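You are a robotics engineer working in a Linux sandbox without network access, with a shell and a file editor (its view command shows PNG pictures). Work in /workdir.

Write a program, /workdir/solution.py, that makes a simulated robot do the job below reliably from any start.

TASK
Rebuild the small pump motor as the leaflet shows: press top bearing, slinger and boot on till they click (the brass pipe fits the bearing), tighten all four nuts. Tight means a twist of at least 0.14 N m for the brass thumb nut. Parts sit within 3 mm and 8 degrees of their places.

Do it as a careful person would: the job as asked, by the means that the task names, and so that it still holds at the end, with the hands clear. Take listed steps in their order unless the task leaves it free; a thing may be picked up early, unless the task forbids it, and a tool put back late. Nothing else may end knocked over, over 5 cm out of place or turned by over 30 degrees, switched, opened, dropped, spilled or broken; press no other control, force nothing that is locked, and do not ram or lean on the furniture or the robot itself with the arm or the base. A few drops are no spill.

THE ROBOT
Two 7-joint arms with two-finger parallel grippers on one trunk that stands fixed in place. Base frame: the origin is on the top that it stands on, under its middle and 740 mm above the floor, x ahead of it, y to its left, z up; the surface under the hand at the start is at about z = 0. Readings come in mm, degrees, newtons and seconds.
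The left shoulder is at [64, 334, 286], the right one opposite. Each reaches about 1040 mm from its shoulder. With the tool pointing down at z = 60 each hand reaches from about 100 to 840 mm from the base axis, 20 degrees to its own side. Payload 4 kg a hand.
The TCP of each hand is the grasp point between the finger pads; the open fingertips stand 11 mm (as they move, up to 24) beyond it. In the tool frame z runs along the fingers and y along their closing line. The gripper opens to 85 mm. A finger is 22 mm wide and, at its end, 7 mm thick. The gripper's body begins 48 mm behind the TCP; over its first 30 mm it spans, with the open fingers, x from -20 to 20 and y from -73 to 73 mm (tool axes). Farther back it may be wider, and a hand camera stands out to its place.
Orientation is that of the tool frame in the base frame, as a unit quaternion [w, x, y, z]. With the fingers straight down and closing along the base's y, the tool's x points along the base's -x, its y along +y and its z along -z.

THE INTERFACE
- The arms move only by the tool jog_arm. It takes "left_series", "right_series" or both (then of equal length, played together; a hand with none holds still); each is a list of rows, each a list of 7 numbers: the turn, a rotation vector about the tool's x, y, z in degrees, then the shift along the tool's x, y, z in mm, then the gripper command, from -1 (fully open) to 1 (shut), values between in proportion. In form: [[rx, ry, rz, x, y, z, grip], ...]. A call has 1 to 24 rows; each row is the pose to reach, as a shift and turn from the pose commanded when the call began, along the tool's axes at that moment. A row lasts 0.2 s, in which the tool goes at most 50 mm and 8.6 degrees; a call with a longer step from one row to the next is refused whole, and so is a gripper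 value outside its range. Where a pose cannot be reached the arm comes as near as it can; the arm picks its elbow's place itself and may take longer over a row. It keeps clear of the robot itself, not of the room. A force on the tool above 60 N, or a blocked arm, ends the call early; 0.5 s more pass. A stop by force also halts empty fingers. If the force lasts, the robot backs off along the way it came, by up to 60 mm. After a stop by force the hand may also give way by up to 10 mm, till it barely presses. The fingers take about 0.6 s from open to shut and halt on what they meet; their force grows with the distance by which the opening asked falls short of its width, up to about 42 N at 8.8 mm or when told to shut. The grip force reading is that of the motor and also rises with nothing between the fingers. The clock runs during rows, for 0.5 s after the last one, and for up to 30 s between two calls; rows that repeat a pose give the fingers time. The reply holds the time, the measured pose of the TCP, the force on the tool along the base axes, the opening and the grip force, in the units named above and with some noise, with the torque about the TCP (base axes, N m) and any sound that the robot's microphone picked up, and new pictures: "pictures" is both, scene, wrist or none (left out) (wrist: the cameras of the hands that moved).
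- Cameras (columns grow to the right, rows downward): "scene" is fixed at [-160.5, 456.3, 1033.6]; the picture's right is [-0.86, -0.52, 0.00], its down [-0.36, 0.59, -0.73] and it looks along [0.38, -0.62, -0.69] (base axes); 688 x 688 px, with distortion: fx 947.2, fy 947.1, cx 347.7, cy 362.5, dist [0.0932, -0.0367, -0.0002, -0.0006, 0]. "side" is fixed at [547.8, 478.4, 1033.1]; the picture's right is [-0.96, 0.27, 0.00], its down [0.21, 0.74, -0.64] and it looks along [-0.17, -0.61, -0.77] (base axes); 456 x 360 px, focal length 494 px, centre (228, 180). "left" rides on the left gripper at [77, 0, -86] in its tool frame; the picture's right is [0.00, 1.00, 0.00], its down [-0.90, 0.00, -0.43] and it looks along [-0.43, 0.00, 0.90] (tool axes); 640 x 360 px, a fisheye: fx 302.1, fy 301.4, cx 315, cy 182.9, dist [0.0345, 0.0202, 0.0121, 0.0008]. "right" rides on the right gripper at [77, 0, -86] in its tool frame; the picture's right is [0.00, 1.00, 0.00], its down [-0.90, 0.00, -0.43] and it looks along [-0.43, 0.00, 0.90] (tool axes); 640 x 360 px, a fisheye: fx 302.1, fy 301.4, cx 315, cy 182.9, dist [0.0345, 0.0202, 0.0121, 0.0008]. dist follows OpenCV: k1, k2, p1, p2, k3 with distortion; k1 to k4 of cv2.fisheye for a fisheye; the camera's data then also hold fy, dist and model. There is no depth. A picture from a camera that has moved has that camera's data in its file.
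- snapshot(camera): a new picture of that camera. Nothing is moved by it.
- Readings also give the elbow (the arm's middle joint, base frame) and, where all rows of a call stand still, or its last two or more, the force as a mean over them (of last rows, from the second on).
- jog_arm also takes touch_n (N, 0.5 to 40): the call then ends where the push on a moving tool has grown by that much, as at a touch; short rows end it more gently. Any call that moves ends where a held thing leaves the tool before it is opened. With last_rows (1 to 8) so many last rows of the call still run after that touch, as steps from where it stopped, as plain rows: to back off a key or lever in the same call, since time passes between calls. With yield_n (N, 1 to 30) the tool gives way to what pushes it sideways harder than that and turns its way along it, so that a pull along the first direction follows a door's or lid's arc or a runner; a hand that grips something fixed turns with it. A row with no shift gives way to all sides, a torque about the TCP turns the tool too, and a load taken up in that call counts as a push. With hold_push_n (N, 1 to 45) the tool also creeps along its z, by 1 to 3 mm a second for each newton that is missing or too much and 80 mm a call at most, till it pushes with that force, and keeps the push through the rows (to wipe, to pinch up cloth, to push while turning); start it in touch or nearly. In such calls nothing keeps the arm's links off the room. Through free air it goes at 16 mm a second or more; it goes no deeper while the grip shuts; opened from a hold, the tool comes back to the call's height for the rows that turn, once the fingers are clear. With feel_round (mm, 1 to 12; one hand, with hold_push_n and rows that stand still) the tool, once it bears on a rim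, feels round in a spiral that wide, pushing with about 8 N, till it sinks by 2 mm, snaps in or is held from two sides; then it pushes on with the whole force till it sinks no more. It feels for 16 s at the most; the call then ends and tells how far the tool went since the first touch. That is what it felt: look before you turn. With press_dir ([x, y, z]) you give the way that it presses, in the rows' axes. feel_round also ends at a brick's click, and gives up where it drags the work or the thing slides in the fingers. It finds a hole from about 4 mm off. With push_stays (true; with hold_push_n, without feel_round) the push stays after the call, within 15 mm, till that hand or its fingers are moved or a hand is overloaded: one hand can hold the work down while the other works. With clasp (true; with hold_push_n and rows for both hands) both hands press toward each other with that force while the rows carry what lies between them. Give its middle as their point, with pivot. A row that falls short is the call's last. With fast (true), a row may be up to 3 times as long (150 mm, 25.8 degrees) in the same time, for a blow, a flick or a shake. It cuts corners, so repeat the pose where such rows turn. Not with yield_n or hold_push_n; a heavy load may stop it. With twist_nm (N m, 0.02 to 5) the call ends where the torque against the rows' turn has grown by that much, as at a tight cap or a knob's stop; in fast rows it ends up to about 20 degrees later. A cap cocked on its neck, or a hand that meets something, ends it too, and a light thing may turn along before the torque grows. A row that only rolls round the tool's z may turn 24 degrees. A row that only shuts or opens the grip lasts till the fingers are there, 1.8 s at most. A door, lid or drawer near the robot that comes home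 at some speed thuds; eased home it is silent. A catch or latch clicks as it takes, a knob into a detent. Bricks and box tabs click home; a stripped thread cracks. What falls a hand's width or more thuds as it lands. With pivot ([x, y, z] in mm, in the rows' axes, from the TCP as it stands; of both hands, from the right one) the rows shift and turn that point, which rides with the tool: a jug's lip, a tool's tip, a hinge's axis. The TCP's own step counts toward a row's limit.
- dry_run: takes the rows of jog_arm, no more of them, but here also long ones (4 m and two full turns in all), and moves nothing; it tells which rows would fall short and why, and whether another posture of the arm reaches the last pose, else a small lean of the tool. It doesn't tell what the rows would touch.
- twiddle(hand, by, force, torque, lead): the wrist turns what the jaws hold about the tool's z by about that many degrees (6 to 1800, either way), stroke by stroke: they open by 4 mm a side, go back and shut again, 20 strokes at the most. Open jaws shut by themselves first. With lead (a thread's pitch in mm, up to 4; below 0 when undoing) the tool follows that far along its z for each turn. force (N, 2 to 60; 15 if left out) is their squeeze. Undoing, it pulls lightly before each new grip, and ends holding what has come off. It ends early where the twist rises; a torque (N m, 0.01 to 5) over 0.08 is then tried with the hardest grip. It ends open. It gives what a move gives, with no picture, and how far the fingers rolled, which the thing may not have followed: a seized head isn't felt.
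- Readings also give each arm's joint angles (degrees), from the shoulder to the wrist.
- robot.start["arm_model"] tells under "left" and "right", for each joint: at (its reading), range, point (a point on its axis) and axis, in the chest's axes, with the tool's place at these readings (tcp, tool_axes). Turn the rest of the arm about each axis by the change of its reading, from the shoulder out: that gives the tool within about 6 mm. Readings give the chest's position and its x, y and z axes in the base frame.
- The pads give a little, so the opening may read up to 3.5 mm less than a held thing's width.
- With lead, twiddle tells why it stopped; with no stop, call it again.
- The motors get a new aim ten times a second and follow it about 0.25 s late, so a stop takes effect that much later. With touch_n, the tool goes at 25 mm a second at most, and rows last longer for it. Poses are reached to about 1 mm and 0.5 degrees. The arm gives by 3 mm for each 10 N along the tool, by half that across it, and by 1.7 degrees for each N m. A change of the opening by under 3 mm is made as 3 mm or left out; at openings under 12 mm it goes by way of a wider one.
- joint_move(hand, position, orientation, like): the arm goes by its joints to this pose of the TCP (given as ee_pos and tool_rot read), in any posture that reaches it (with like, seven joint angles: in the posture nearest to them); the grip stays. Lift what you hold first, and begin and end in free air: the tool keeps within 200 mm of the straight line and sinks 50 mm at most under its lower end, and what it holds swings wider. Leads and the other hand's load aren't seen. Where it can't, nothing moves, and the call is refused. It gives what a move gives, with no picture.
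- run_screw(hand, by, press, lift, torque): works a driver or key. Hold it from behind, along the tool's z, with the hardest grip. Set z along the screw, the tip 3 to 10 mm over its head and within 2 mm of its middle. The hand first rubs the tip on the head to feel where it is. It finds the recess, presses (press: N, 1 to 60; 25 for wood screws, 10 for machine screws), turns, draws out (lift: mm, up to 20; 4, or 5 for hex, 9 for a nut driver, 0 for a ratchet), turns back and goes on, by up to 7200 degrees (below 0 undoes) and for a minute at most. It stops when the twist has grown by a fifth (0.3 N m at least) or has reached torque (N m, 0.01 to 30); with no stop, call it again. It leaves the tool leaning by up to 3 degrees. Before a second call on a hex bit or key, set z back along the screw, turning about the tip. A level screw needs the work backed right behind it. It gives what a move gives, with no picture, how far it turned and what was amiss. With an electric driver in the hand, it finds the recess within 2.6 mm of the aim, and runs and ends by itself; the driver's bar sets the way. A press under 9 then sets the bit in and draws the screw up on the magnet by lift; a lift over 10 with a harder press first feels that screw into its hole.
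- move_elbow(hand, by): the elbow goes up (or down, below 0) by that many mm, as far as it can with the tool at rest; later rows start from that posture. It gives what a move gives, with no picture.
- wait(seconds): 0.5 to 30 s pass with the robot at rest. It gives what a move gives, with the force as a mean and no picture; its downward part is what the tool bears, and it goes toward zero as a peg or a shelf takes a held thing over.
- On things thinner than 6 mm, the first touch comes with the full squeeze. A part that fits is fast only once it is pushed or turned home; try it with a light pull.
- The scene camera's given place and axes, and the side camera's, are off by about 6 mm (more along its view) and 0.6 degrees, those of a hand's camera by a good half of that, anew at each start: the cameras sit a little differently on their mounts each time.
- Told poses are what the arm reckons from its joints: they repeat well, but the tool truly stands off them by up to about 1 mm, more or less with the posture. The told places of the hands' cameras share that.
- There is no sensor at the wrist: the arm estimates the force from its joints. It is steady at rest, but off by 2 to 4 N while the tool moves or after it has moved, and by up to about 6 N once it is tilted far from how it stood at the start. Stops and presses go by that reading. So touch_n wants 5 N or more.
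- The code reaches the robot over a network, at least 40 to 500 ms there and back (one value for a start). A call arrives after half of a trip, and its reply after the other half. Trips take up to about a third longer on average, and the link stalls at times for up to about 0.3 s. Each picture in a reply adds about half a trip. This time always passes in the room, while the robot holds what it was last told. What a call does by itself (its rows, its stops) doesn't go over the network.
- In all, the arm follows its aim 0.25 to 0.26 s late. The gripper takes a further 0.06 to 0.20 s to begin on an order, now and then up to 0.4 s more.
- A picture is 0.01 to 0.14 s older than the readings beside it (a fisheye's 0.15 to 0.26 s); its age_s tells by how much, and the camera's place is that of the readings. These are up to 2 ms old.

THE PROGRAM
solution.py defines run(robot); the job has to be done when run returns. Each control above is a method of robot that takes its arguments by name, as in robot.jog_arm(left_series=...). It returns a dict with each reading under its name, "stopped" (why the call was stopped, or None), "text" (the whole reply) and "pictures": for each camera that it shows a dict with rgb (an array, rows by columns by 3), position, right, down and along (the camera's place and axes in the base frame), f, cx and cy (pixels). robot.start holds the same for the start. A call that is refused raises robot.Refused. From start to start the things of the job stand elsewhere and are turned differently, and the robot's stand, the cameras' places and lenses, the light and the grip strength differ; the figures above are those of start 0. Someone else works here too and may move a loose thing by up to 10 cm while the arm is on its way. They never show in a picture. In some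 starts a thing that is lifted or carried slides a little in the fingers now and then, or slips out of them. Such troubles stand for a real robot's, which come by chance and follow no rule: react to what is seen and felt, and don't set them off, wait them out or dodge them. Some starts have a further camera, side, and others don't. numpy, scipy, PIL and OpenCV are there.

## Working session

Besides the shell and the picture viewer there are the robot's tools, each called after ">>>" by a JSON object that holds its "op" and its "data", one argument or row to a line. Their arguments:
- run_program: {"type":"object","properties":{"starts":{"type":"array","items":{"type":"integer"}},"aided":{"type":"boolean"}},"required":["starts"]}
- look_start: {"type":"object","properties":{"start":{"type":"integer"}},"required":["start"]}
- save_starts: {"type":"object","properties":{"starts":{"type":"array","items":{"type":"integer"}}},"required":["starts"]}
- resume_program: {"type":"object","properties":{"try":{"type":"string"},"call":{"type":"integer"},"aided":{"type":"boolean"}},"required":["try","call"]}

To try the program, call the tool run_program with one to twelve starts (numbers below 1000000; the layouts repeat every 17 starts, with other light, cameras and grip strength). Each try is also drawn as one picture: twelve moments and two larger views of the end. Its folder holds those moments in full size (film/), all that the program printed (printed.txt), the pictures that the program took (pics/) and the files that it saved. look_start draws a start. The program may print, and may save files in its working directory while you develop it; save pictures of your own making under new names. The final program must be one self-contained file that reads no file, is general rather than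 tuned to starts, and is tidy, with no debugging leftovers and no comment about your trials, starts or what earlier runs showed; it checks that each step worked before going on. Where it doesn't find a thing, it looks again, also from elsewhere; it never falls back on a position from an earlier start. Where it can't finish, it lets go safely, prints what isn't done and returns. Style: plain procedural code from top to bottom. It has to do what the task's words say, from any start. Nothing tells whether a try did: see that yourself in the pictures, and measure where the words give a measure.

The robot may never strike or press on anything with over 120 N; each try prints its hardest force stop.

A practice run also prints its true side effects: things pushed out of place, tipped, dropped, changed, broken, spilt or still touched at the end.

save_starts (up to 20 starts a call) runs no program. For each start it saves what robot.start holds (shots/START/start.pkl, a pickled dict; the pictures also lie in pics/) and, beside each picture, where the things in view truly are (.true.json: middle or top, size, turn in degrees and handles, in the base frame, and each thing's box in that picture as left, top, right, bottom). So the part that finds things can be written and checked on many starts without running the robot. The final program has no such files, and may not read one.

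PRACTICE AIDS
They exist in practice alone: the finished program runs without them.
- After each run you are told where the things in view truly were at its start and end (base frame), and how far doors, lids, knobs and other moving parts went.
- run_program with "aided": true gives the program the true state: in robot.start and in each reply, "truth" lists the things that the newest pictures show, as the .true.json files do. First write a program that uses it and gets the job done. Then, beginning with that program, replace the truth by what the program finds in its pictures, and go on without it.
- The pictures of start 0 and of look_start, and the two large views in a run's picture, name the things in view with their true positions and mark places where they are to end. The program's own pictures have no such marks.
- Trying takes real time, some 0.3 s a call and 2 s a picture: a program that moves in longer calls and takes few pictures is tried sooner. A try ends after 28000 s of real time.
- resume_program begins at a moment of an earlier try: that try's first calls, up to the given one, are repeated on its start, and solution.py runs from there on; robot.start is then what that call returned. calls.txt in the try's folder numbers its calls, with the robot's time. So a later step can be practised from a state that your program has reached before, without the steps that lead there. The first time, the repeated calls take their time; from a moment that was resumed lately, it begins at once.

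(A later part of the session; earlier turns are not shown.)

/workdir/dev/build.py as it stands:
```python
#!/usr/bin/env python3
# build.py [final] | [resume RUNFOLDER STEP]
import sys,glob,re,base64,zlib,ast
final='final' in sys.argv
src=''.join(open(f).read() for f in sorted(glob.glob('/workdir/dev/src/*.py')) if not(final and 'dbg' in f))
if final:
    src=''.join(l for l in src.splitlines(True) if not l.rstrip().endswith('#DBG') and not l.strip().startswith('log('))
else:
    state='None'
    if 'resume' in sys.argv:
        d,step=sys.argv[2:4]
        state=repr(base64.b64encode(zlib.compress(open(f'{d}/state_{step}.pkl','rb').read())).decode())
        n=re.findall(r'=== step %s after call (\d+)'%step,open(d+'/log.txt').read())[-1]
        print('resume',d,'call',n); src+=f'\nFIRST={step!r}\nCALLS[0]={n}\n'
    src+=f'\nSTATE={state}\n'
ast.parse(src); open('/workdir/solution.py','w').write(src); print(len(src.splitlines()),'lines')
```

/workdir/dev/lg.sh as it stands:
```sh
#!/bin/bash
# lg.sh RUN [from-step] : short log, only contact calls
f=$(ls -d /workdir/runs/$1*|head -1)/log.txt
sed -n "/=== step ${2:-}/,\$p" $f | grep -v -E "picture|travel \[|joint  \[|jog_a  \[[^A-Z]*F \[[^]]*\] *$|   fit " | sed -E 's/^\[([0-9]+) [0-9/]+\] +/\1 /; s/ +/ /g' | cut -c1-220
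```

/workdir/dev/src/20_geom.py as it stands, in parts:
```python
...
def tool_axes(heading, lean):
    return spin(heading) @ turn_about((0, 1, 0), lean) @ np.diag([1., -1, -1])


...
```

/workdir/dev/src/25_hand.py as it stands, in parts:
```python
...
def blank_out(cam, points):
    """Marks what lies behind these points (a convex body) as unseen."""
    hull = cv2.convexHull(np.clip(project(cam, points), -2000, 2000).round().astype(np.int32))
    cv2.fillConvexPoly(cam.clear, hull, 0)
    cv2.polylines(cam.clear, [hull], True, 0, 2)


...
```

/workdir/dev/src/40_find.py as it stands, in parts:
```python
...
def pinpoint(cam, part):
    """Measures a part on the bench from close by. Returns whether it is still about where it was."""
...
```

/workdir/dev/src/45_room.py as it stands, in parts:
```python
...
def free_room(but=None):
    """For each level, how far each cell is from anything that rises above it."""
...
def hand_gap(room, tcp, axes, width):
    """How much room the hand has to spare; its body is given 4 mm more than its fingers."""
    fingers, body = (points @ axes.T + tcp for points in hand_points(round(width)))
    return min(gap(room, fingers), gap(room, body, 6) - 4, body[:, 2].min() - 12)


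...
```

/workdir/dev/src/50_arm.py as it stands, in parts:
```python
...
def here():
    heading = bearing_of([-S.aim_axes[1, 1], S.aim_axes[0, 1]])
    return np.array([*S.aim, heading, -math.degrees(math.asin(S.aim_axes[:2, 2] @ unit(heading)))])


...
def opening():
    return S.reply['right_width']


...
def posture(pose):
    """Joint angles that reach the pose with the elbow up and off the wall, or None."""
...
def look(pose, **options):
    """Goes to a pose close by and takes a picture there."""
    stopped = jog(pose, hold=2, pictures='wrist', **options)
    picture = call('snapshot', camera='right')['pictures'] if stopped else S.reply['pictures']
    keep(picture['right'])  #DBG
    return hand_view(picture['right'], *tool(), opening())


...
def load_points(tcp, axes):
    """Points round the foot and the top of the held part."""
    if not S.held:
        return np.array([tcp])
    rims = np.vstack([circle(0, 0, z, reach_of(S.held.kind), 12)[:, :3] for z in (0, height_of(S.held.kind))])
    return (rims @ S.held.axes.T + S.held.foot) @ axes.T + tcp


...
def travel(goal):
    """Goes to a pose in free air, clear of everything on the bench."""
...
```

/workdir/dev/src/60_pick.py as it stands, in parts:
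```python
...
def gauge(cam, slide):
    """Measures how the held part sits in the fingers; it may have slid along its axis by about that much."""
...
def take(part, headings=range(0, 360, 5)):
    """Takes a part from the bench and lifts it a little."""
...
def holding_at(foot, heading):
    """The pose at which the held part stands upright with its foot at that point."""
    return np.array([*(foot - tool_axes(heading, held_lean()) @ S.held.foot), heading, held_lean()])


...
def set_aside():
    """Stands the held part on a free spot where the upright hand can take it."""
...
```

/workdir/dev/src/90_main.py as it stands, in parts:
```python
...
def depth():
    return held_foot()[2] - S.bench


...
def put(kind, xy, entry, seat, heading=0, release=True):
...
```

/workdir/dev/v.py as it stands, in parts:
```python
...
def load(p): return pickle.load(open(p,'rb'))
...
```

```bash
cd /workdir; cat dev/src/60_pick.py dev/src/90_main.py
```

```text
# ---------------------------------------------------------------- taking parts

def grasp_pose(kind, xy, heading, lean):
    """The pose that holds a part standing at xy; a leaning hand holds it near the fingers' low corner."""
    radius, height, floor = GRIPS[kind]
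    across = np.clip(lean / 4, -9, 9)
    height = max(height, floor + 1.5 + (11 - abs(across)) * math.sin(math.radians(abs(lean))))
    tcp = np.array([*xy, S.bench + height]) - tool_axes(heading, lean) @ [across, 0, fingertip(2 * radius)]
    return np.array([*tcp, heading, lean])


def hover_pose(kind, grasp):
    back = height_of(kind) - GRIPS[kind][1] + 32 + (35 if radius_of(kind) > 25 else 0)
    return grasp - np.r_[tool_axes(*grasp[3:])[:, 2] * back, 0, 0]


def grasps(part, headings=range(0, 360, 5)):
    """Yields the poses and openings with which the part can be taken: upright ones first, then leaning ones."""
    room = free_room(but=part)
    for leans, least in (([0], 2), (range(-60, 46, 5), 0)):
        options = []
        for lean, heading, margin in itertools.product(leans, headings, (6, 3)):
            pose, width = grasp_pose(part.kind, part.xy, heading, lean), min(85, 2 * (GRIPS[part.kind][0] + margin))
            side = (pose[:2] + 310 * math.sin(math.radians(lean)) * unit(heading)) - S.base
            if np.linalg.norm(side) > 200 and abs(wrap(heading - bearing_of(side))) < 170:
                spare = hand_gap(room, pose[:3], tool_axes(heading, lean), width)
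                if spare > least:
                    options.append((abs(lean) / 4 + 40 / spare + 12 / margin + abs(wrap(heading)) / 90, pose, width))
        for _, pose, width in sorted(options, key=lambda o: o[0]):
            if posture(pose) is not None and posture(hover_pose(part.kind, pose)) is not None:
                yield pose, width


def face_nameplate(part):
    """Looks at the stator from its sides until it is clear which way its nameplate faces."""
    cams, tried, aim = [], [], part.yaw
    room = free_room()
    for _ in range(7):
        poses = [np.array([*(part.xy + out * unit(side)), z, heading, 0])
                 for side in range(0, 360, 15) for out, z, heading in ((60, 150, side), (100, 230, side), (190, 260, side + 180))
                 if all(abs(wrap(side - old)) > 25 for old in tried)]
        poses.sort(key=lambda p: abs(wrap(bearing_of(p[:2] - part.xy) - aim)) + p[2] / 4)
        pose = next((p for p in poses if hand_gap(room, p[:3], tool_axes(*p[3:]), 85) > 12 and posture(p) is not None), None)
        if pose is None:
            break
        tried.append(bearing_of(pose[:2] - part.xy))
        cams.append(view_from(pose))
        xy, sure = examine(cams, 'stator', part.xy)
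        part.yaw, doubt, seen = nameplate(cams, xy)
        log('nameplate', part.yaw, doubt, xy - part.xy, sure)
        if doubt < 9:
            return
        aim = part.yaw if doubt < 90 else np.convolve(np.tile(seen, 3), np.hanning(121), 'same')[360:720].argmin()
    print('The nameplate of the stator was not seen clearly.')


def gauge(cam, slide):
    """Measures how the held part sits in the fingers; it may have slid along its axis by about that much."""
    held, tall = S.held, height_of(S.held.kind) > 50
    middle = held.foot + held.axes[:, 2] * (GRIPS[held.kind][1] + 3)

    def sits(x):
        tilt = turn_about((0, 1, 0), x[3])
        return middle + x[:3] + tilt @ (held.foot - middle), tilt @ held.axes

    def seen(x):
        foot, axes = sits(x)
        return cam.tcp + cam.tool @ foot, cam.tool @ axes

    spread = np.array([1.5, 0.15 if len(S.centres) > 1 else 0.7, slide, min(slide, 1.5) if tall else 0.01])
    prior = np.array([0, np.median(S.centres or [0]) - held.foot[1], 0, 0])
    steps = np.stack(np.meshgrid(*(np.arange(-n, n + 1) * 0.5 for n in (6, round(3 * spread[1]), round(4 * slide)))), -1)
    steps, options = steps.reshape(-1, 3), []
    for tilt in range(-12, 13) if tall and slide > 1 else [0]:
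        origin, axes = seen(prior + [0, 0, 0, tilt])
        edges = in_view(cam, placed(part_outline(held.kind, (cam.eye - origin) @ axes), origin, axes))
        scores = edge_score(cam, edges, steps @ cam.tool.T) - 0.002 * (steps ** 2).sum(1) - 0.004 * abs(tilt)
        options.append((scores.max(), prior + [*steps[scores.argmax()], tilt], placed(edges, -origin @ axes, axes.T)))
    score, start, edges = max(options, key=lambda o: o[0])
    x, share = fit_edges(lambda x: [(cam, placed(edges, *seen(x)))], start, spread, (2, 1.5, 1.5), prior)
    log('gauge', held.kind, round(score, 2), x.round(2).tolist(), share)
    if share > 0.3:
        held.foot, held.axes = sits(x)
        if radius_of(held.kind) >= 15 and slide < 1:
            S.centres.append(held.foot[1])


def take(part, headings=range(0, 360, 5)):
    """Takes a part from the bench and lifts it a little."""
    pose, width = next(grasps(part, headings), (None, None))
    if pose is None:
        raise Trouble('the hand has no room to take the ' + part.kind)
    log('take', part.kind, pose, width)
    hover = hover_pose(part.kind, pose)
    if abs(width - opening()) > 20:
        grip(width)
    travel(hover)
    if not pinpoint(look(hover, width=width), part):
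        raise Trouble('the %s is no longer where it was' % part.kind)
    pose = grasp_pose(part.kind, part.xy, *pose[3:])
    depth = height_of(part.kind) - GRIPS[part.kind][1] + 5
    jog(pose - np.r_[tool_axes(*pose[3:])[:, 2] * depth, 0, 0])
    if jog(pose, step=4, touch_n=9):
        raise Trouble('the fingers met something on the way to the ' + part.kind)
    cam = look(here(), width=0)
    if abs(opening() + 1 - 2 * GRIPS[part.kind][0]) > 3:
        raise Trouble('the fingers missed the ' + part.kind)
    S.held = SimpleNamespace(kind=part.kind, foot=([*part.xy, S.bench] - cam.tcp) @ cam.tool * [1, 0, 1],
                             axes=tool_axes(*pose[3:]).T @ spin(part.yaw), width=opening())
    S.loose = [p for p in S.loose if p is not part]
    S.took = pose[3]
    gauge(cam, 0.2)
    jog(raised(here(), 30), step=15)


def held_lean():
    return bearing_of(-S.held.axes[[2, 0], 2])


def holding_at(foot, heading):
    """The pose at which the held part stands upright with its foot at that point."""
    return np.array([*(foot - tool_axes(heading, held_lean()) @ S.held.foot), heading, held_lean()])


def held_foot():
    tcp, axes = tool()
    return tcp + axes @ S.held.foot


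def let_go(margin=5):
    kind, S.held = S.held.kind, None
    grip(min(85, 2 * (GRIPS[kind][0] + margin)))


def set_aside():
    """Stands the held part on a free spot where the upright hand can take it."""
    room, kind, now = free_room(), S.held.kind, here()
    spots = ground_grid(S.jig[:2] + [-240, -400], S.jig[:2] + [100, 170], 20).reshape(-1, 3)
    options = []
    for spot in spots:
        spare = gap(room, np.array([spot])) - reach_of(kind)
        if spare > 22 and 275 < np.linalg.norm(spot[:2] - S.base) < 600:
            options.append((np.linalg.norm(spot[:2] - now[:2]) / 10 + np.linalg.norm(spot - S.jig) / 20 - min(spare, 60), spot))
    for _, spot in sorted(options, key=lambda o: o[0]):
        turned = now[3] + bearing_of(spot[:2] - S.base) - bearing_of(now[:2] - S.base)
        for heading in turned + np.array([0, 30, -30, 60, -60]):
            pose = holding_at(spot, heading)
            part = SimpleNamespace(kind=kind, xy=spot[:2], yaw=bearing_of(tool_axes(*pose[3:]) @ S.held.axes[:, 0]))
            upright = grasp_pose(kind, part.xy, part.yaw if kind == 'stator' else 0, 0)
            if all(hand_gap(room, p[:3], tool_axes(*p[3:]), min(85, 2 * GRIPS[kind][0] + 12)) > 10 and posture(p) is not None
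                   for p in (pose, upright)):
                log('set aside', kind, pose)
                travel(raised(pose, 30))
                jog(raised(pose, 4))
                jog(raised(pose, -2), step=1.5, touch_n=6)
                part.xy = held_foot()[:2]
                let_go()
                jog(hover_pose(kind, pose))
                S.loose.append(part)
                return part
    raise Trouble('there is no free spot for the ' + kind)


def fetch(kind):
    """Takes a part of this kind with the hand upright."""
    part = min((p for p in S.loose if p.kind == kind), key=lambda p: np.linalg.norm(p.xy - S.jig[:2]))
    if kind == 'stator':
        face_nameplate(part)
    for _ in range(3):
        headings = range(0, 360, 5)
        if kind == 'stator':
            headings = [part.yaw + a + b for a in (0, 90, 180, 270) for b in range(-15, 16, 5)]
        take(part, headings)
        if abs(held_lean()) < 3 or kind in ('rotor', 'pipe'):
            return
        part = set_aside()
    raise Trouble('the %s could not be taken upright' % kind)

def find_tip(cam):
    origin, shifts = on_jig(0, 0, S.shaft_top - 138), disc_grid(12, 0.5)
    edges = part_outline('rotor', cam.eye - origin)
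    edges = edges[edges[:, 2] > 112]
    scores = edge_score(cam, placed(edges, origin, np.eye(3)), shifts)
    x, share = fit_edges(lambda x: [(cam, placed(edges, origin + x, np.eye(3)))], shifts[scores.argmax()], [2, 2, 0.3])
    log('tip', x.round(2).tolist(), share, scores.max())
    S.tip = x[:2] @ spin(S.jig_yaw)[:2, :2]


def depth():
    return held_foot()[2] - S.bench


def lower(seat, push=8):
    for _ in range(4):
        before = depth()
        if depth() > seat + 14:
            jog(raised(here(), seat + 8 - depth()), step=3, touch_n=7)
        if depth() < seat + 14:
            jog(raised(here(), seat - 1 - depth()), step=1, touch_n=5)
        log('foot', held_foot() - S.jig)
        if depth() < seat + 1.5:
            return
        before = depth()
        jog(here(), hold=3, hold_push_n=push, feel_round=3)
        log('foot', held_foot() - S.jig)
        if depth() > before - 2.5:
            return


def push(forces):
    z, way = here()[2], unit(bearing_of(here()[:2] - S.base) + 10)
    for force in forces:
        d = 0.6 * force
        rows = [[0, 0, 0, *((np.r_[-0.16 * way, -1] * min(k, d)) @ S.aim_axes).tolist(), float(np.clip(1 - S.width / 42.5, -1, 1))] for k in np.arange(1, d + 3)]
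        call('jog_arm', right_series=rows, pictures='none')


def press(xy, top):
    pose = np.array([*on_jig(*xy, top + fingertip(0)), here()[3], 0])
    jog(raised(pose, 25))
    jog(raised(pose, 6), width=0, hold=3)
    jog(raised(pose, -8), step=1, touch_n=5)
    log('touch', tool()[0][2] - fingertip(0) - S.bench)
    push([6] * 6)
    log('pressed', tool()[0][2] - fingertip(0) - S.bench)
    jog(raised(here(), 50), step=5)


def put(kind, xy, entry, seat, heading=0, release=True):
    fetch(kind)
    if kind == 'stator':
        heading = wrap(180 + S.jig_yaw - bearing_of(tool_axes(0, 0) @ S.held.axes[:, 0]))
    if kind == 'bell':
        heading = wrap(S.jig_yaw - bearing_of(tool_axes(0, 0) @ S.held.axes[:, 0]), 90)
    at = lambda z: holding_at(on_jig(*xy, z), heading)
    above = max(entry + 20, 150 if kind in ('stator', 'bell') else 125 if kind == 'rotor' else 0)
    travel(at(above))
    gauge(look(at(above)), 1.5)
    jog(at(above - 5))
    jog(at(entry + 4), step=20)
    lower(seat)
    if release:
        look(here())
        let_go()
        cam = look(raised(here(), max(35, max(S.shaft_top, 100) + 35 - here()[2])))
        if S.shaft_top and S.body_top < 110:
            find_tip(cam)


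def run(robot):
    S.robot, S.reply = robot, robot.start
    if STATE:
        vars(S).update(pickle.loads(zlib.decompress(base64.b64decode(STATE))))
    else:
        vars(S).update(mount=np.zeros(6), heights=None, wall=-999, held=None, width=85, cup_top=32, body_top=27, shaft_top=0, stud_radius=3, centres=[])
        S.aim, S.aim_axes = tool()
        read_arm(robot.start)
        survey(find_jig())
    steps = ['spring', 'bearing', 'stator', 'rotor', 'fan', 'sleeve', 'top', 'pipe', 'bell', 'spacer0', 'spacer1', 'spacer2', 'spacer3', 'nut0', 'nut1', 'nut2', 'nut3', 'slinger', 'capacitor', 'boot', 'end']
    for step in steps[steps.index(FIRST) if STATE else 0:]:
        checkpoint(step)
        if step == 'spring': put('spring', (0, 0), 27, 25.5)
        if step == 'bearing': put('bearing', (0, 0), 27, 24)
        if step == 'stator': put('stator', (0, 0), 27, 22); S.body_top = 103
        if step == 'rotor':
            put('rotor', (0, 0), 70, 22, release=False)
            S.shaft_top = depth() + 138
            let_go()
            find_tip(look(raised(here(), 60)))
        if step == 'fan': put('fan', S.tip, S.shaft_top, 76.5)
        if step == 'sleeve': put('sleeve', S.tip, S.shaft_top, 104)
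        if step == 'top': put('bearing', S.tip, S.shaft_top, 117.5)
        if step == 'pipe':
            home = [p.xy for p in S.loose if p.kind == 'pipe'][0]
            put('pipe', S.tip, S.shaft_top, 126, release=False)
            held, pose, top = S.held, here(), depth() + 64
            let_go()
            press(S.tip, top)
            break
        if step == 'bell':
            put('bell', (0, 0), 138, 104); S.body_top = 135
        if step[:-1] == 'spacer':
            put('spacer', STUDS[int(step[-1])], STUD_TOP, 111, heading=-45 if step[-1] in '02' else 45); S.stud_radius = 8
        if step[:-1] == 'nut':
            put('nut', STUDS[int(step[-1])], STUD_TOP, 126.5, heading=-45 if step[-1] in '02' else 45, release=False); S.stud_radius = 11
            look(here())
            S.held = None
            call('twiddle', hand='right', by=1800, lead=2, torque=0.2)
            S.width = opening()
            look(raised(here(), 40))
        if step == 'slinger':
            put('slinger', (0, 0), S.shaft_top, 135, release=False)
            push([5] * 5)
            log('foot', held_foot() - S.jig)
            look(here())
            let_go()
            look(raised(here(), 50), step=5)
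        if step == 'capacitor':
            put('capacitor', CUP, 32, 6, heading=90); S.cup_top = 75
        if step == 'boot':
            put('boot', CUP, 72, 50, heading=90, release=False)
            top = depth() + 22
            let_go()
            press(CUP, top)
            look(here())
```

```bash
cd /workdir; ls start0 start0/pics; ls runs/019_start9 | head -60; cat dev/src/12_dbg.py >/dev/null; cat solution.py | head -40
```

```text
start0:
pics

start0/pics:
000_left.json
000_left.png
000_right.json
000_right.png
000_scene.json
000_scene.png
000_side.json
000_side.png
calls.txt
film
film.png
log.txt
p001.pkl
p002.pkl
p003.pkl
p004.pkl
p005.pkl
p006.pkl
p007.pkl
p008.pkl
p009.pkl
p010.pkl
p011.pkl
p012.pkl
p013.pkl
p014.pkl
p015.pkl
p016.pkl
p017.pkl
p018.pkl
p019.pkl
p020.pkl
p021.pkl
p022.pkl
p023.pkl
p024.pkl
p025.pkl
p026.pkl
p027.pkl
p028.pkl
p029.pkl
p030.pkl
p031.pkl
p032.pkl
p033.pkl
p034.pkl
p035.pkl
p036.pkl
p037.pkl
pics
printed.txt
solution.py
state_bearing.pkl
state_fan.pkl
state_pipe.pkl
state_rotor.pkl
state_sleeve.pkl
state_stator.pkl
state_top.pkl
def run(robot):
    def show(r):
        new=[k for k in r if k not in robot.start and k!='truth']
        print(r['time_s'],r['right_ee_pos'],r['right_width'],r['right_ft_force'],r['right_ft_torque'],[(k,r[k]) for k in new],r['stopped'])
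    show(robot.start)
    for i in range(4):
        r=robot.twiddle(hand='right',by=1800,lead=2,torque=0.2); show(r)
        print([l for l in r['text'].splitlines() if not l.startswith(('left','right','chest'))])
        t=robot.snapshot(camera='right').get('truth',[])
        print([(x['centre'],x['yaw'],x['foot_top_z']) for x in t if 'nut' in x['name'] and x['centre'][2]>50])
```

View /workdir/start0/pics/000_scene.png

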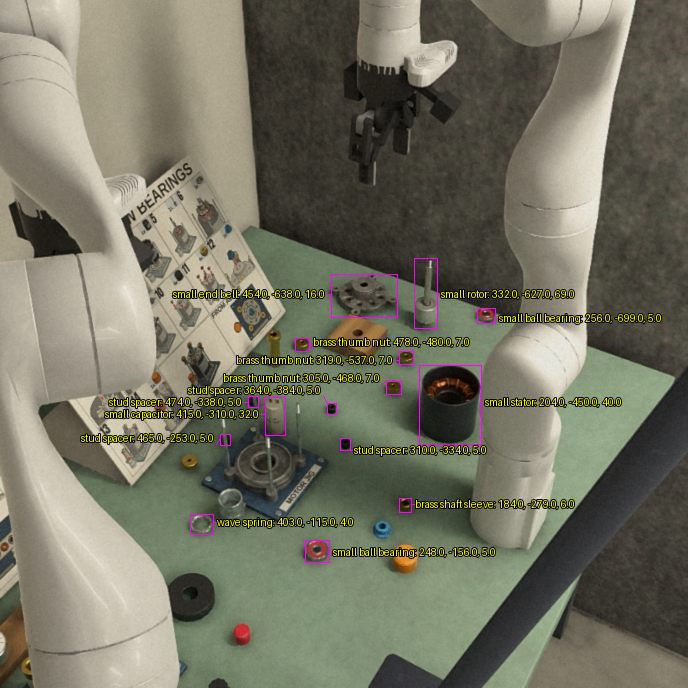

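```bash
cd /workdir; ls v pics runs/00[2-6]*/ | head -120; python3 -c "
import json
d=json.load(open('shots/0/pics/000_scene.true.json'))
print(d.keys())
for t in d['things']: print(t)
"
```

```text
pics:

runs/002_start0/:
calls.txt
film
film.png
pics
printed.txt
solution.py

runs/003_start0/:
calls.txt
e2.pkl
film
film.png
pics
printed.txt
solution.py

runs/004_start0/:
calls.txt
film
film.png
log.txt
pics
printed.txt
solution.py

runs/005_start0/:
calls.txt
film
film.png
log.txt
pics
printed.txt
solution.py
views.pkl

runs/005_start13/:
calls.txt
film
film.png
log.txt
pics
printed.txt
solution.py
views.pkl

runs/005_start8/:
calls.txt
film
film.png
log.txt
pics
printed.txt
solution.py
views.pkl

runs/006_start0/:
calls.txt
film
film.png
log.txt
pics
printed.txt
solution.py
views.pkl

v:
a.png
b.png
dict_keys(['time_s', 'things'])
{'name': 'wave spring', 'centre': [403.0, -115.0, 4.0], 'size': [29.0, 29.0, 8.0], 'yaw': -149.0, 'tilt': 0, 'foot_top_z': [0.0, 8.0], 'box': [190, 514, 213, 534]}
{'name': 'small ball bearing', 'centre': [256.0, -699.0, 5.0], 'size': [30.0, 30.0, 9.0], 'yaw': 163.0, 'tilt': 0, 'foot_top_z': [0.0, 9.0], 'box': [477, 308, 495, 323]}
{'name': 'small stator', 'centre': [204.0, -450.0, 40.0], 'size': [83.0, 83.0, 80.0], 'yaw': 2.0, 'tilt': 0, 'foot_top_z': [0.0, 80.0], 'box': [419, 365, 481, 444]}
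{'name': 'small rotor', 'centre': [332.0, -627.0, 69.0], 'size': [37.0, 37.0, 138.0], 'yaw': -118.0, 'tilt': 0, 'foot_top_z': [0.0, 138.0], 'box': [414, 258, 437, 328]}
{'name': 'cooling fan', 'centre': [149.0, -568.0, 14.0], 'size': [60.0, 60.0, 28.0], 'yaw': 35.0, 'tilt': 0, 'foot_top_z': [0.0, 28.0]}
{'name': 'brass shaft sleeve', 'centre': [184.0, -279.0, 6.0], 'size': [16.0, 16.0, 12.0], 'yaw': -134.0, 'tilt': 0, 'foot_top_z': [0.0, 12.0], 'box': [399, 498, 411, 512]}
{'name': 'small end bell', 'centre': [454.0, -638.0, 16.0], 'size': [86.0, 86.0, 32.0], 'yaw': 59.0, 'tilt': 0, 'foot_top_z': [0.0, 32.0], 'box': [331, 274, 397, 317]}
{'name': 'stud spacer', 'centre': [364.0, -384.0, 5.0], 'size': [14.0, 14.0, 10.0], 'yaw': -82.0, 'tilt': 0, 'foot_top_z': [0.0, 10.0], 'box': [327, 403, 336, 414]}
{'name': 'stud spacer', 'centre': [474.0, -338.0, 5.0], 'size': [14.0, 14.0, 10.0], 'yaw': -144.0, 'tilt': 0, 'foot_top_z': [0.0, 10.0], 'box': [248, 396, 258, 407]}
{'name': 'stud spacer', 'centre': [465.0, -253.0, 5.0], 'size': [14.0, 14.0, 10.0], 'yaw': -115.0, 'tilt': 0, 'foot_top_z': [0.0, 10.0], 'box': [220, 434, 230, 445]}
{'name': 'stud spacer', 'centre': [310.0, -334.0, 5.0], 'size': [14.0, 14.0, 10.0], 'yaw': 170.0, 'tilt': 0, 'foot_top_z': [0.0, 10.0], 'box': [340, 438, 350, 450]}
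{'name': 'small capacitor', 'centre': [415.0, -310.0, 32.0], 'size': [25.0, 25.0, 63.0], 'yaw': -160.0, 'tilt': 0, 'foot_top_z': [0.0, 63.0], 'box': [265, 397, 285, 435]}
{'name': 'small ball bearing', 'centre': [248.0, -156.0, 5.0], 'size': [30.0, 30.0, 9.0], 'yaw': 79.0, 'tilt': 0, 'foot_top_z': [0.0, 9.0], 'box': [305, 540, 329, 562]}
{'name': 'brass thumb nut', 'centre': [478.0, -480.0, 7.0], 'size': [22.0, 22.0, 13.0], 'yaw': 112.0, 'tilt': 0, 'foot_top_z': [0.0, 13.0], 'box': [295, 338, 309, 351]}
{'name': 'brass thumb nut', 'centre': [319.0, -537.0, 7.0], 'size': [22.0, 22.0, 13.0], 'yaw': 94.0, 'tilt': 0, 'foot_top_z': [0.0, 13.0], 'box': [399, 351, 413, 364]}
{'name': 'brass thumb nut', 'centre': [305.0, -468.0, 7.0], 'size': [22.0, 22.0, 13.0], 'yaw': 31.0, 'tilt': 0, 'foot_top_z': [0.0, 13.0], 'box': [386, 381, 401, 394]}
```

```bash
cd /workdir; ls runs/00[2-4]*/pics | head -60; cat runs/003_start0/solution.py | head -60; dev/lg.sh 019 | tail -60
```

```text
runs/002_start0/pics:
000_left.json
000_left.png
000_right.json
000_right.png
000_scene.json
000_scene.png
000_side.json
000_side.png
002_right.json
002_right.png
003_right.json
003_right.png
005_right.json
005_right.png
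006_right.json
006_right.png
007_right.json
007_right.png
009_right.json
009_right.png
010_right.json
010_right.png

runs/003_start0/pics:
000_left.json
000_left.png
000_right.json
000_right.png
000_scene.json
000_scene.png
000_side.json
000_side.png
002_right.json
002_right.png
004_right.json
004_right.png
005_right.json
005_right.png
006_right.json
006_right.png
008_right.json
008_right.png
009_right.json
009_right.png
010_right.json
010_right.png
012_right.json
012_right.png
013_right.json
013_right.png
015_right.json
015_right.png
016_right.json
016_right.png
018_right.json
018_right.png

runs/004_start0/pics:
000_left.json
import math
import numpy as np
import cv2
from scipy.spatial.transform import Rotation as Rot

DOWN = np.array([[-1., 0, 0], [0, 1, 0], [0, 0, -1]])
class S: pass
def quat_R(q): return Rot.from_quat([q[1], q[2], q[3], q[0]]).as_matrix()
def R_quat(R):
    q = Rot.from_matrix(R).as_quat(); return [float(q[3]), float(q[0]), float(q[1]), float(q[2])]
def rz(d): return Rot.from_euler('z', d, degrees=True).as_matrix()
def ry(d): return Rot.from_euler('y', d, degrees=True).as_matrix()
def rx(d): return Rot.from_euler('x', d, degrees=True).as_matrix()
def down(yaw=0., pitch=0.): return rz(yaw) @ ry(pitch) @ DOWN

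def project(cam, P):
    P = np.asarray(P, float); d = P - np.array(cam['position'])
    x, y, z = d @ np.array(cam['right']), d @ np.array(cam['down']), d @ np.array(cam['along'])
    k = cam.get('dist'); fy = cam.get('fy', cam['f'])
    if cam.get('model') == 'fisheye':
        r = np.hypot(x, y) + 1e-9; t = np.arctan2(r, z); t2 = t * t
        s = t * (1 + t2 * (k[0] + t2 * (k[1] + t2 * (k[2] + t2 * k[3])))) / r
        a, b = x * s, y * s
    else:
        a, b = x / z, y / z
        if k is not None:
            r2 = a * a + b * b; s = 1 + r2 * (k[0] + r2 * (k[1] + r2 * k[4]))
            a, b = a * s + 2 * k[2] * a * b + k[3] * (r2 + 2 * a * a), b * s + k[2] * (r2 + 2 * b * b) + 2 * k[3] * a * b
    return np.stack([cam['cx'] + cam['f'] * a, cam['cy'] + fy * b], -1)

def ray(cam, uv):
    uv = np.asarray(uv, float); k = cam.get('dist')
    a = (uv[..., 0] - cam['cx']) / cam['f']; b = (uv[..., 1] - cam['cy']) / cam.get('fy', cam['f'])
    if cam.get('model') == 'fisheye':
        rd = np.hypot(a, b) + 1e-9; t = rd.copy()
        for _ in range(8):
            t2 = t * t
            t = t - (t * (1 + t2 * (k[0] + t2 * (k[1] + t2 * (k[2] + t2 * k[3])))) - rd) / (1 + t2 * (3 * k[0] + t2 * (5 * k[1] + t2 * (7 * k[2] + t2 * 9 * k[3]))))
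        v = np.stack([a / rd * np.sin(t), b / rd * np.sin(t), np.cos(t)], -1)
    else:
        x, y = a.copy(), b.copy()
        if k is not None:
            for _ in range(8):
                r2 = x * x + y * y; s = 1 + r2 * (k[0] + r2 * (k[1] + r2 * k[4])); x, y = a / s, b / s
        v = np.stack([x, y, np.ones_like(x)], -1); v = v / np.linalg.norm(v, axis=-1, keepdims=True)
    return v @ np.array([cam['right'], cam['down'], cam['along']])

def on_plane(cam, uv, z):
    d = ray(cam, uv); p = np.array(cam['position'])
    return p + d * ((z - p[2]) / d[..., 2])[..., None]

def begin(robot):
    S.robot = robot; S.last = robot.start
    S.cmd = {h: (np.array(robot.start[h + '_ee_pos'], float), quat_R(robot.start[h + '_tool_rot'])) for h in ('left', 'right')}
    S.grip = {'left': -1., 'right': -1.}

def pose(h='right'): return np.array(S.last[h + '_ee_pos'], float), quat_R(S.last[h + '_tool_rot'])
def gcmd(w): return float(np.clip(1 - 2 * w / 85., -1, 1))
def row(h, p, R, g):
    p0, R0 = S.cmd[h]
92 foot [-0.2 0.4 22. ]
95 === step rotor after call 95
95 take rotor [ 170.5 -174.3 126.5 5. 5. ] 22
99 pinpoint rotor [ 0. -1.4] 0.45 (0.53, 0.85, 1)
101 jog_a {'touch_n': 9} [ 170.9 -174.9 126. 5. 5. ] w 21.6 F [-1.2 0.9 1.6] 
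102 gauge rotor 0.55 [-0.25, 0.46, 0.08, 0.03] 0.76
106 gauge rotor 0.6 [-0.27, 0.12, 1.15, 0.21] 0.74
109 jog_a {'touch_n': 7} [382.1 67.5 157.9 0. 5. ] w 9.7 F [-0.3 0.2 -0.4] 
110 jog_a {'touch_n': 5} [382.1 67.7 148.7 0. 5. ] w 9.7 F [-1.5 0.8 2.1] 
110 foot [ 0.2 0.4 21.5]
112 tip [-0.43, -0.47, 0.03] 0.7 0.74
112 === step fan after call 112
112 take fan [ 489.6 -267.7 45.9 325. 0. ] 29.6
114 pinpoint fan [1.4 0.7] 0.38 (0.58, 0.66, 1)
116 jog_a {'touch_n': 9} [ 490.5 -266.8 45.8 -35. -0. ] w 30.0 F [-1.7 1.4 2.7] 
117 gauge fan 0.51 [-0.06, 0.49, -0.09, -0.0] 0.63
121 gauge fan 0.45 [-0.05, 0.16, -0.8, -0.0] 0.61
124 jog_a {'touch_n': 7} [380.3 67.4 130.4 0. -0. ] w 18.1 F [0.6 0.7 3.4] 
125 jog_a {'touch_n': 5} [380.3 67.3 121.4 0. -0. ] w 18.1 F [-0.2 0.9 4.1] 
125 foot [-0.3 -0.2 76.6]
128 tip [-0.96, -0.35, 0.02] 0.63 0.66
128 === step sleeve after call 128
128 take sleeve [284.3 195.7 27.4 0. 0. ] 27.6
132 pinpoint sleeve [-0.7 0.7] 0.72 (0.84, 0.87, 1)
134 jog_a {'touch_n': 9} [283.3 196.2 26.9 0. -0. ] w 27.5 F [-0.8 1.3 1.5] 
135 gauge sleeve 0.81 [-0.25, 0.57, 0.0, 0.0] 0.72
139 gauge sleeve 0.76 [0.11, 0.01, 0.44, 0.0] 0.59
142 jog_a {'touch_n': 7} [379.6 67. 141. 0. 0. ] w 15.5 F [-1.1 0. 2.7] 
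143 jog_a {'touch_n': 5} [379.6 67.5 131.8 0. 0. ] w 15.5 F [0. 1.6 2.7] 
143 foot [ -1.2 0. 103.6]
146 tip [-0.74, -0.21, 0.02] 0.65 0.68
146 === step top after call 146
146 take bearing [ 109.6 -109.5 27.7 270. -5. ] 42
149 pinpoint bearing [-0.7 -0.7] 0.49 (0.7, 0.7, 1)
151 jog_a {'touch_n': 9} [ 108.9 -110.6 27.8 -90. -5. ] w 42.4 F [-2.2 1.7 3.1] 
152 gauge bearing 0.63 [0.36, 0.41, 0.05, 0.0] 0.62
153 set aside bearing [140.8 -52. 27.7 -93.6 -5. ]
156 jog_a {'touch_n': 6} [140.6 -51.9 27.8 -93.6 -5. ] w 30.0 F [-1.4 0.5 3.3] stopped in row 4 : TOUCH
158 take bearing [140.2 -52.9 27.6 0. 0. ] 42
160 pinpoint bearing [0.7 0.7] 0.51 (0.81, 0.64, 1)
162 jog_a {'touch_n': 9} [140.3 -52.5 27.2 0. -0. ] w 42.8 F [-1.2 1. 1.1] 
163 gauge bearing 0.81 [0.02, 0.74, 0.0, 0.0] 0.82
167 gauge bearing 0.79 [0.05, -0.08, 0.22, 0.0] 0.78
170 jog_a {'touch_n': 7} [379.4 67.5 152.8 0. 0. ] w 30.0 F [0.2 1.2 1.7] 
171 jog_a {'touch_n': 5} [379.4 67.8 145.1 0. 0. ] w 30.0 F [-1. 0.7 2.5] 
171 foot [ -0.7 0.2 117.2]
174 tip [-0.59, -0.14, 0.0] 0.5 0.54
174 === step pipe after call 174
174 take pipe [496.3 -46.4 72.3 315. 0. ] 32.4
177 pinpoint pipe [-0.7 0.7] 0.64 (0.69, 0.92, 1)
179 jog_a {'touch_n': 9} [495.6 -46.1 71.8 -45. -0. ] w 32.3 F [-1. 1.8 2.1] 
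180 gauge pipe 0.7 [0.16, 0.36, -0.02, -0.03] 0.46
184 gauge pipe 0.71 [-0.03, 0.13, -0.76, -0.46] 0.57
187 jog_a {'touch_n': 7} [379.7 66.9 204.4 0. -0. ] w 21.6 F [-0.7 0.9 1.2] 
188 jog_a {'touch_n': 5} [379.9 67.3 198.1 0. -0. ] w 21.6 F [-1.2 0.8 3.4] 
188 foot [ -0.6 -0.2 127. ]
192 jog_a {'touch_n': 5} [379.8 67.4 214.4 0. -0. ] w 0.0 F [-1.8 0.8 2.5] stopped in row 10 : TOUCH
192 touch 190.19
196 jog_a [380. 66.9 213.3 0. -0. ] w 0.0 F [-2.7 -0.8 23.2] heard: snap
198 pressed 189.09
```

```bash
cd /workdir; python3 - <<'E'
import cv2,glob,numpy as np
fs=sorted(glob.glob('runs/003_start0/pics/*_right.png'))
ims=[cv2.resize(cv2.imread(f),None,fx=.5,fy=.5) for f in fs]
for f,i in zip(fs,ims): cv2.putText(i,f[-13:-10],(5,20),0,.6,(0,0,255),2)
while len(ims)%4: ims.append(ims[0]*0)
cv2.imwrite('v/a.png',np.vstack([np.hstack(ims[i:i+4]) for i in range(0,len(ims),4)]))
E
```

```text
(no output)
```

View /workdir/v/a.png

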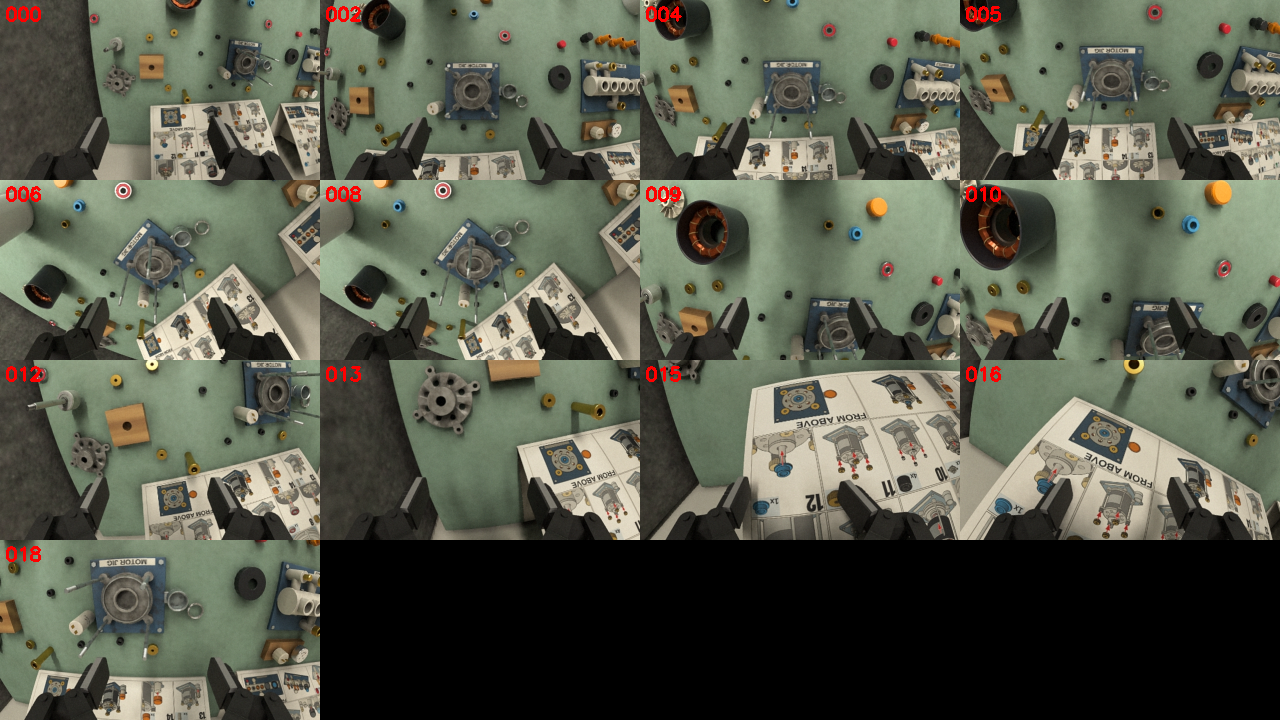

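```bash
cd /workdir; python3 - <<'E'
import cv2,glob,numpy as np
fs=sorted(glob.glob('runs/004_start0/pics/*_right.png'))+sorted(glob.glob('runs/002_start0/pics/*_right.png'))[1:]
ims=[cv2.resize(cv2.imread(f),None,fx=.4,fy=.4) for f in fs]
for f,i in zip(fs,ims): cv2.putText(i,f[5:8]+'/'+f[-13:-10],(5,20),0,.6,(0,0,255),2)
while len(ims)%5: ims.append(ims[0]*0)
cv2.imwrite('v/a.png',np.vstack([np.hstack(ims[i:i+5]) for i in range(0,len(ims),5)]))
E
```

```text
(no output)
```

View /workdir/v/a.png

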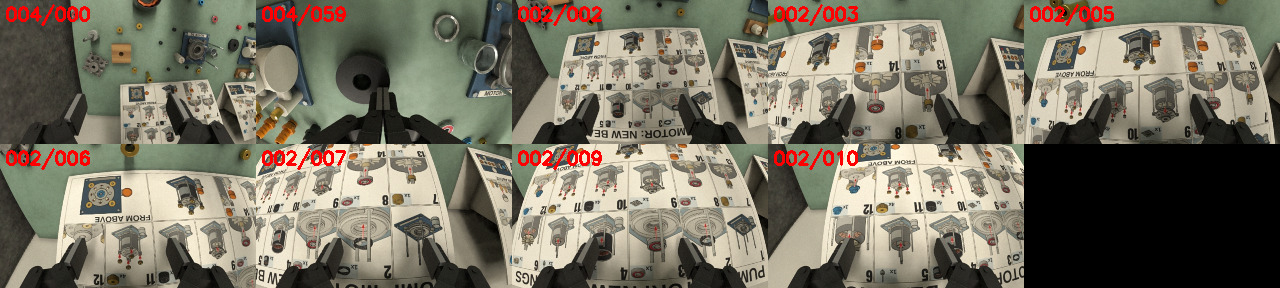

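```bash
cd /workdir; python3 - <<'E'
import cv2,glob,numpy as np
ims=[cv2.resize(cv2.imread(f'runs/002_start0/pics/{n}_right.png')[::-1,::-1],None,fx=2,fy=2,interpolation=cv2.INTER_CUBIC) for n in ('007','003')]
cv2.imwrite('v/a.png',np.vstack(ims))
E
```

```text
(no output)
```

View /workdir/v/a.png

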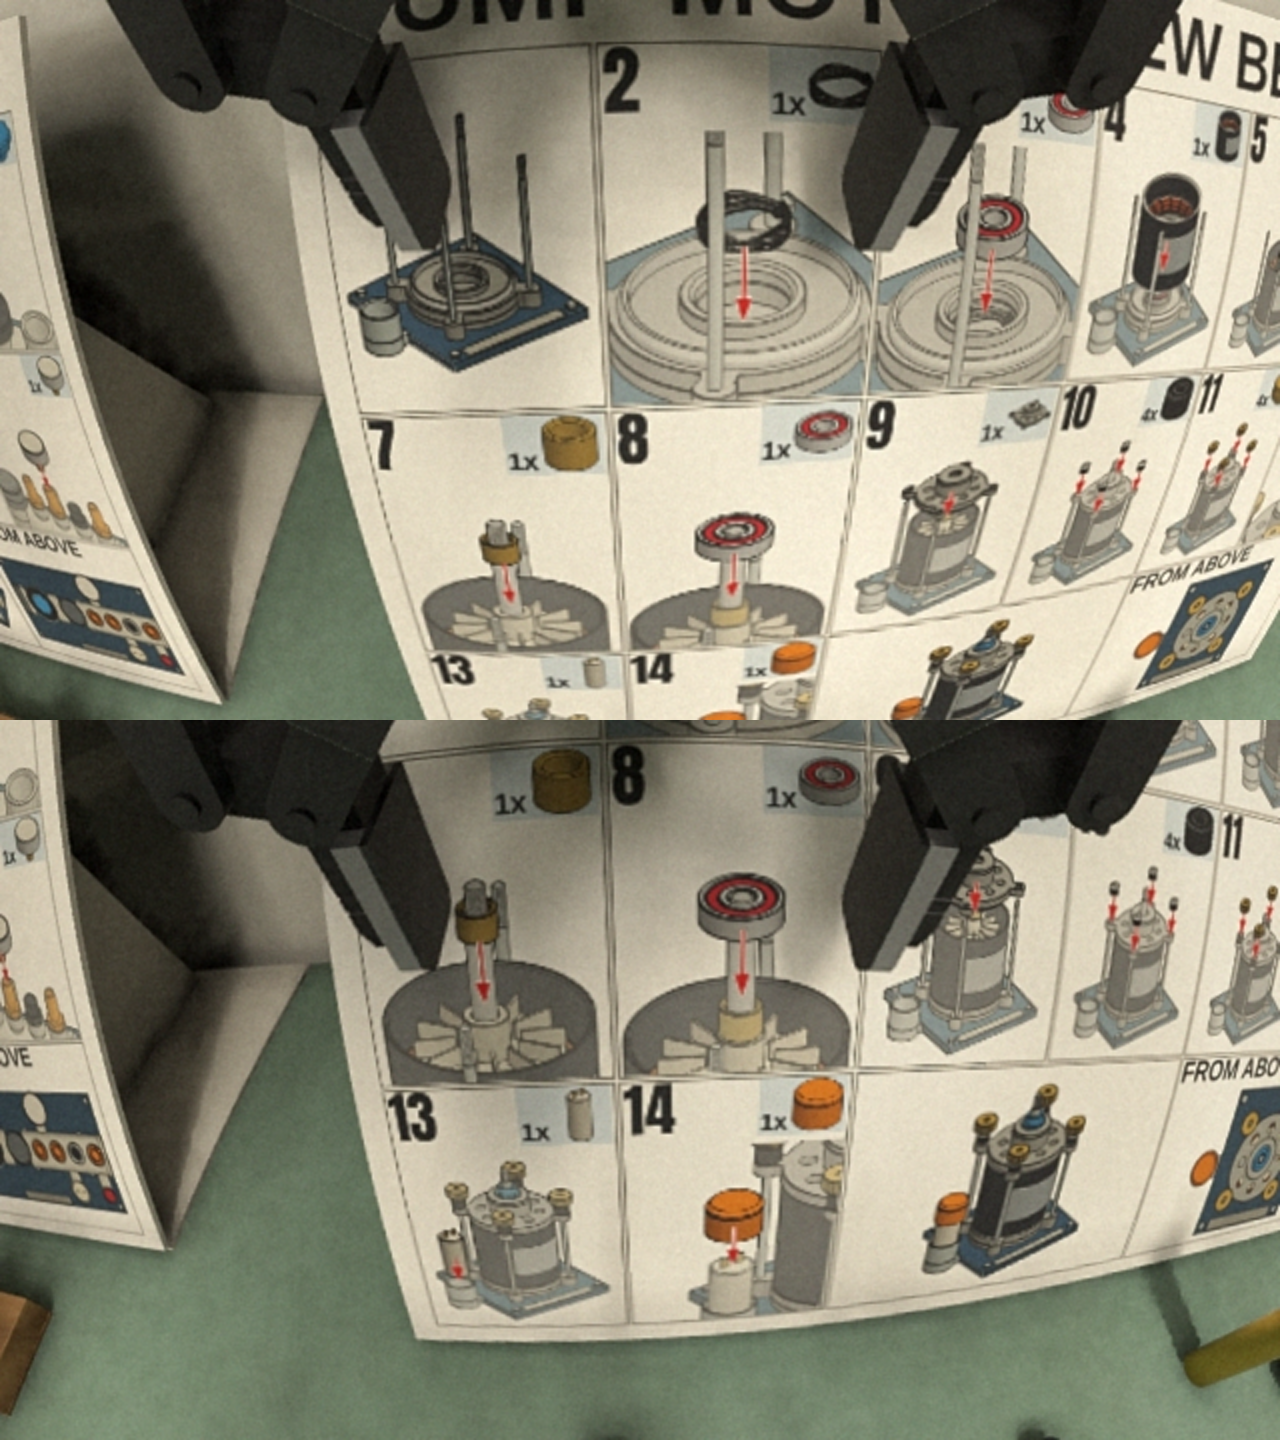

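```bash
cd /workdir; cp dev/src/90_main.py dev/old_main.py; python3 - <<'E'
import re
p='dev/src/90_main.py'
s=open(p).read()
s=s.replace("def run(robot):","""def dry_fit(rotor):
    room = free_room(but=rotor)
    for heading in sorted(range(-150, 151, 15), key=abs):
        at = lambda z: holding_at(np.array([*rotor.xy, S.bench + z]), heading)
        if all(posture(at(z)) is not None and hand_gap(room, at(z)[:3], tool_axes(*at(z)[3:]), opening()) > 8 for z in (85, 185)):
            break
    else:
        return None
    travel(at(185))
    cam = look(at(185))
    gauge(cam, 1.5)
    blank_out(cam, load_points(cam.tcp, cam.tool))
    pinpoint(cam, rotor)
    jog(at(170))
    jog(at(142), step=15)
    jog(at(100), step=3, touch_n=6)
    jog(at(86), step=1.5, touch_n=5)
    log('dry fit', depth())
    look(here())
    jog(at(145), step=8)
    look(at(185))
    return depth()


def run(robot):""")
s=s.replace("""        if step == 'bearing': put('bearing', (0, 0), 27, 24)""","""        if step == 'bearing':
            vars(S).setdefault('centres', [])
            rotor = [p for p in S.loose if p.kind == 'rotor'][0]
            take(rotor)
            rotor = set_aside()
            for b in [p for p in S.loose if p.kind == 'bearing']:
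                take(b)
                dry_fit(rotor)
                set_aside()
            break""")
open(p,'w').write(s)
E
grep "=== step" runs/010_start9/log.txt; python3 -c "
import pickle;d=pickle.load(open('runs/010_start9/state_bearing.pkl','rb'));print(d.keys())"; dev/build.py resume runs/010_start9 bearing
```

```text
[23 63/112] === step spring after call 23
[42 115/201] === step bearing after call 42
[69 160/283] === step stator after call 69
dict_keys(['mount', 'heights', 'wall', 'held', 'width', 'cup_top', 'body_top', 'shaft_top', 'stud_radius', 'centres', 'aim', 'aim_axes', 'arm', 'base', 'jig', 'jig_yaw', 'bench', 'why', 'loose', 'corner'])
resume runs/010_start9 call 42
1223 lines
```

>>> {"op": "resume_program", "data": {
  "try": "010_start9",
  "call": 42
}}

```text
start 9: the program ran to its end; ended at 235 s after 60 calls; force stops 0; side effects: none; picture: runs/021_start9/film.png
truly, at the start (base frame, mm): wave spring middle [329.0, 178.0, 4.0], turned -3.0 degrees; small ball bearing middle [463.0, -384.0, 5.0], turned -80.0 degrees; small stator middle [252.0, -181.0, 40.0], turned -92.0 degrees; small rotor middle [170.0, -175.0, 69.0], turned -71.0 degrees; cooling fan middle [490.0, -266.0, 14.0], turned 2.0 degrees; brass shaft sleeve middle [283.0, 197.0, 6.0], turned 160.0 degrees; small end bell middle [212.0, -327.0, 16.0], turned 139.0 degrees; stud spacer middle [327.0, -115.0, 5.0], turned 111.0 degrees; stud spacer middle [478.0, 90.0, 5.0], turned -12.0 degrees; stud spacer middle [155.0, 165.0, 5.0], turned 87.0 degrees; stud spacer middle [395.0, 173.0, 5.0], turned -177.0 degrees; small capacitor middle [288.0, 14.0, 32.0], turned 172.0 degrees; small ball bearing middle [109.0, -110.0, 5.0], turned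 170.0 degrees; brass thumb nut middle [231.0, -82.0, 7.0], turned 46.0 degrees; brass thumb nut middle [334.0, -238.0, 7.0], turned 8.0 degrees; brass thumb nut middle [273.0, -83.0, 7.0], turned -3.0 degrees
truly, at the end (base frame, mm): wave spring middle [381.0, 68.0, 18.0], turned 19.0 degrees; small ball bearing middle [140.0, -52.0, 5.0], turned -128.0 degrees; small stator middle [252.0, -181.0, 40.0], turned -92.0 degrees; small rotor middle [400.0, -71.0, 69.0], turned -88.0 degrees; cooling fan middle [490.0, -266.0, 14.0], turned 2.0 degrees; brass shaft sleeve middle [283.0, 197.0, 6.0], turned 160.0 degrees; small end bell middle [212.0, -327.0, 16.0], turned 139.0 degrees; stud spacer middle [327.0, -115.0, 5.0], turned 111.0 degrees; stud spacer middle [478.0, 90.0, 5.0], turned -12.0 degrees; stud spacer middle [155.0, 165.0, 5.0], turned 87.0 degrees; stud spacer middle [395.0, 173.0, 5.0], turned -177.0 degrees; small capacitor middle [288.0, 14.0, 32.0], turned 172.0 degrees; small ball bearing middle [199.0, 87.0, 5.0], turned -66.0 degrees; brass thumb nut middle [231.0, -82.0, 7.0], turned 46.0 degrees; brass thumb nut middle [334.0, -238.0, 7.0], turned 8.0 degrees; brass thumb nut middle [273.0, -83.0, 7.0], turned -3.0 degrees
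```

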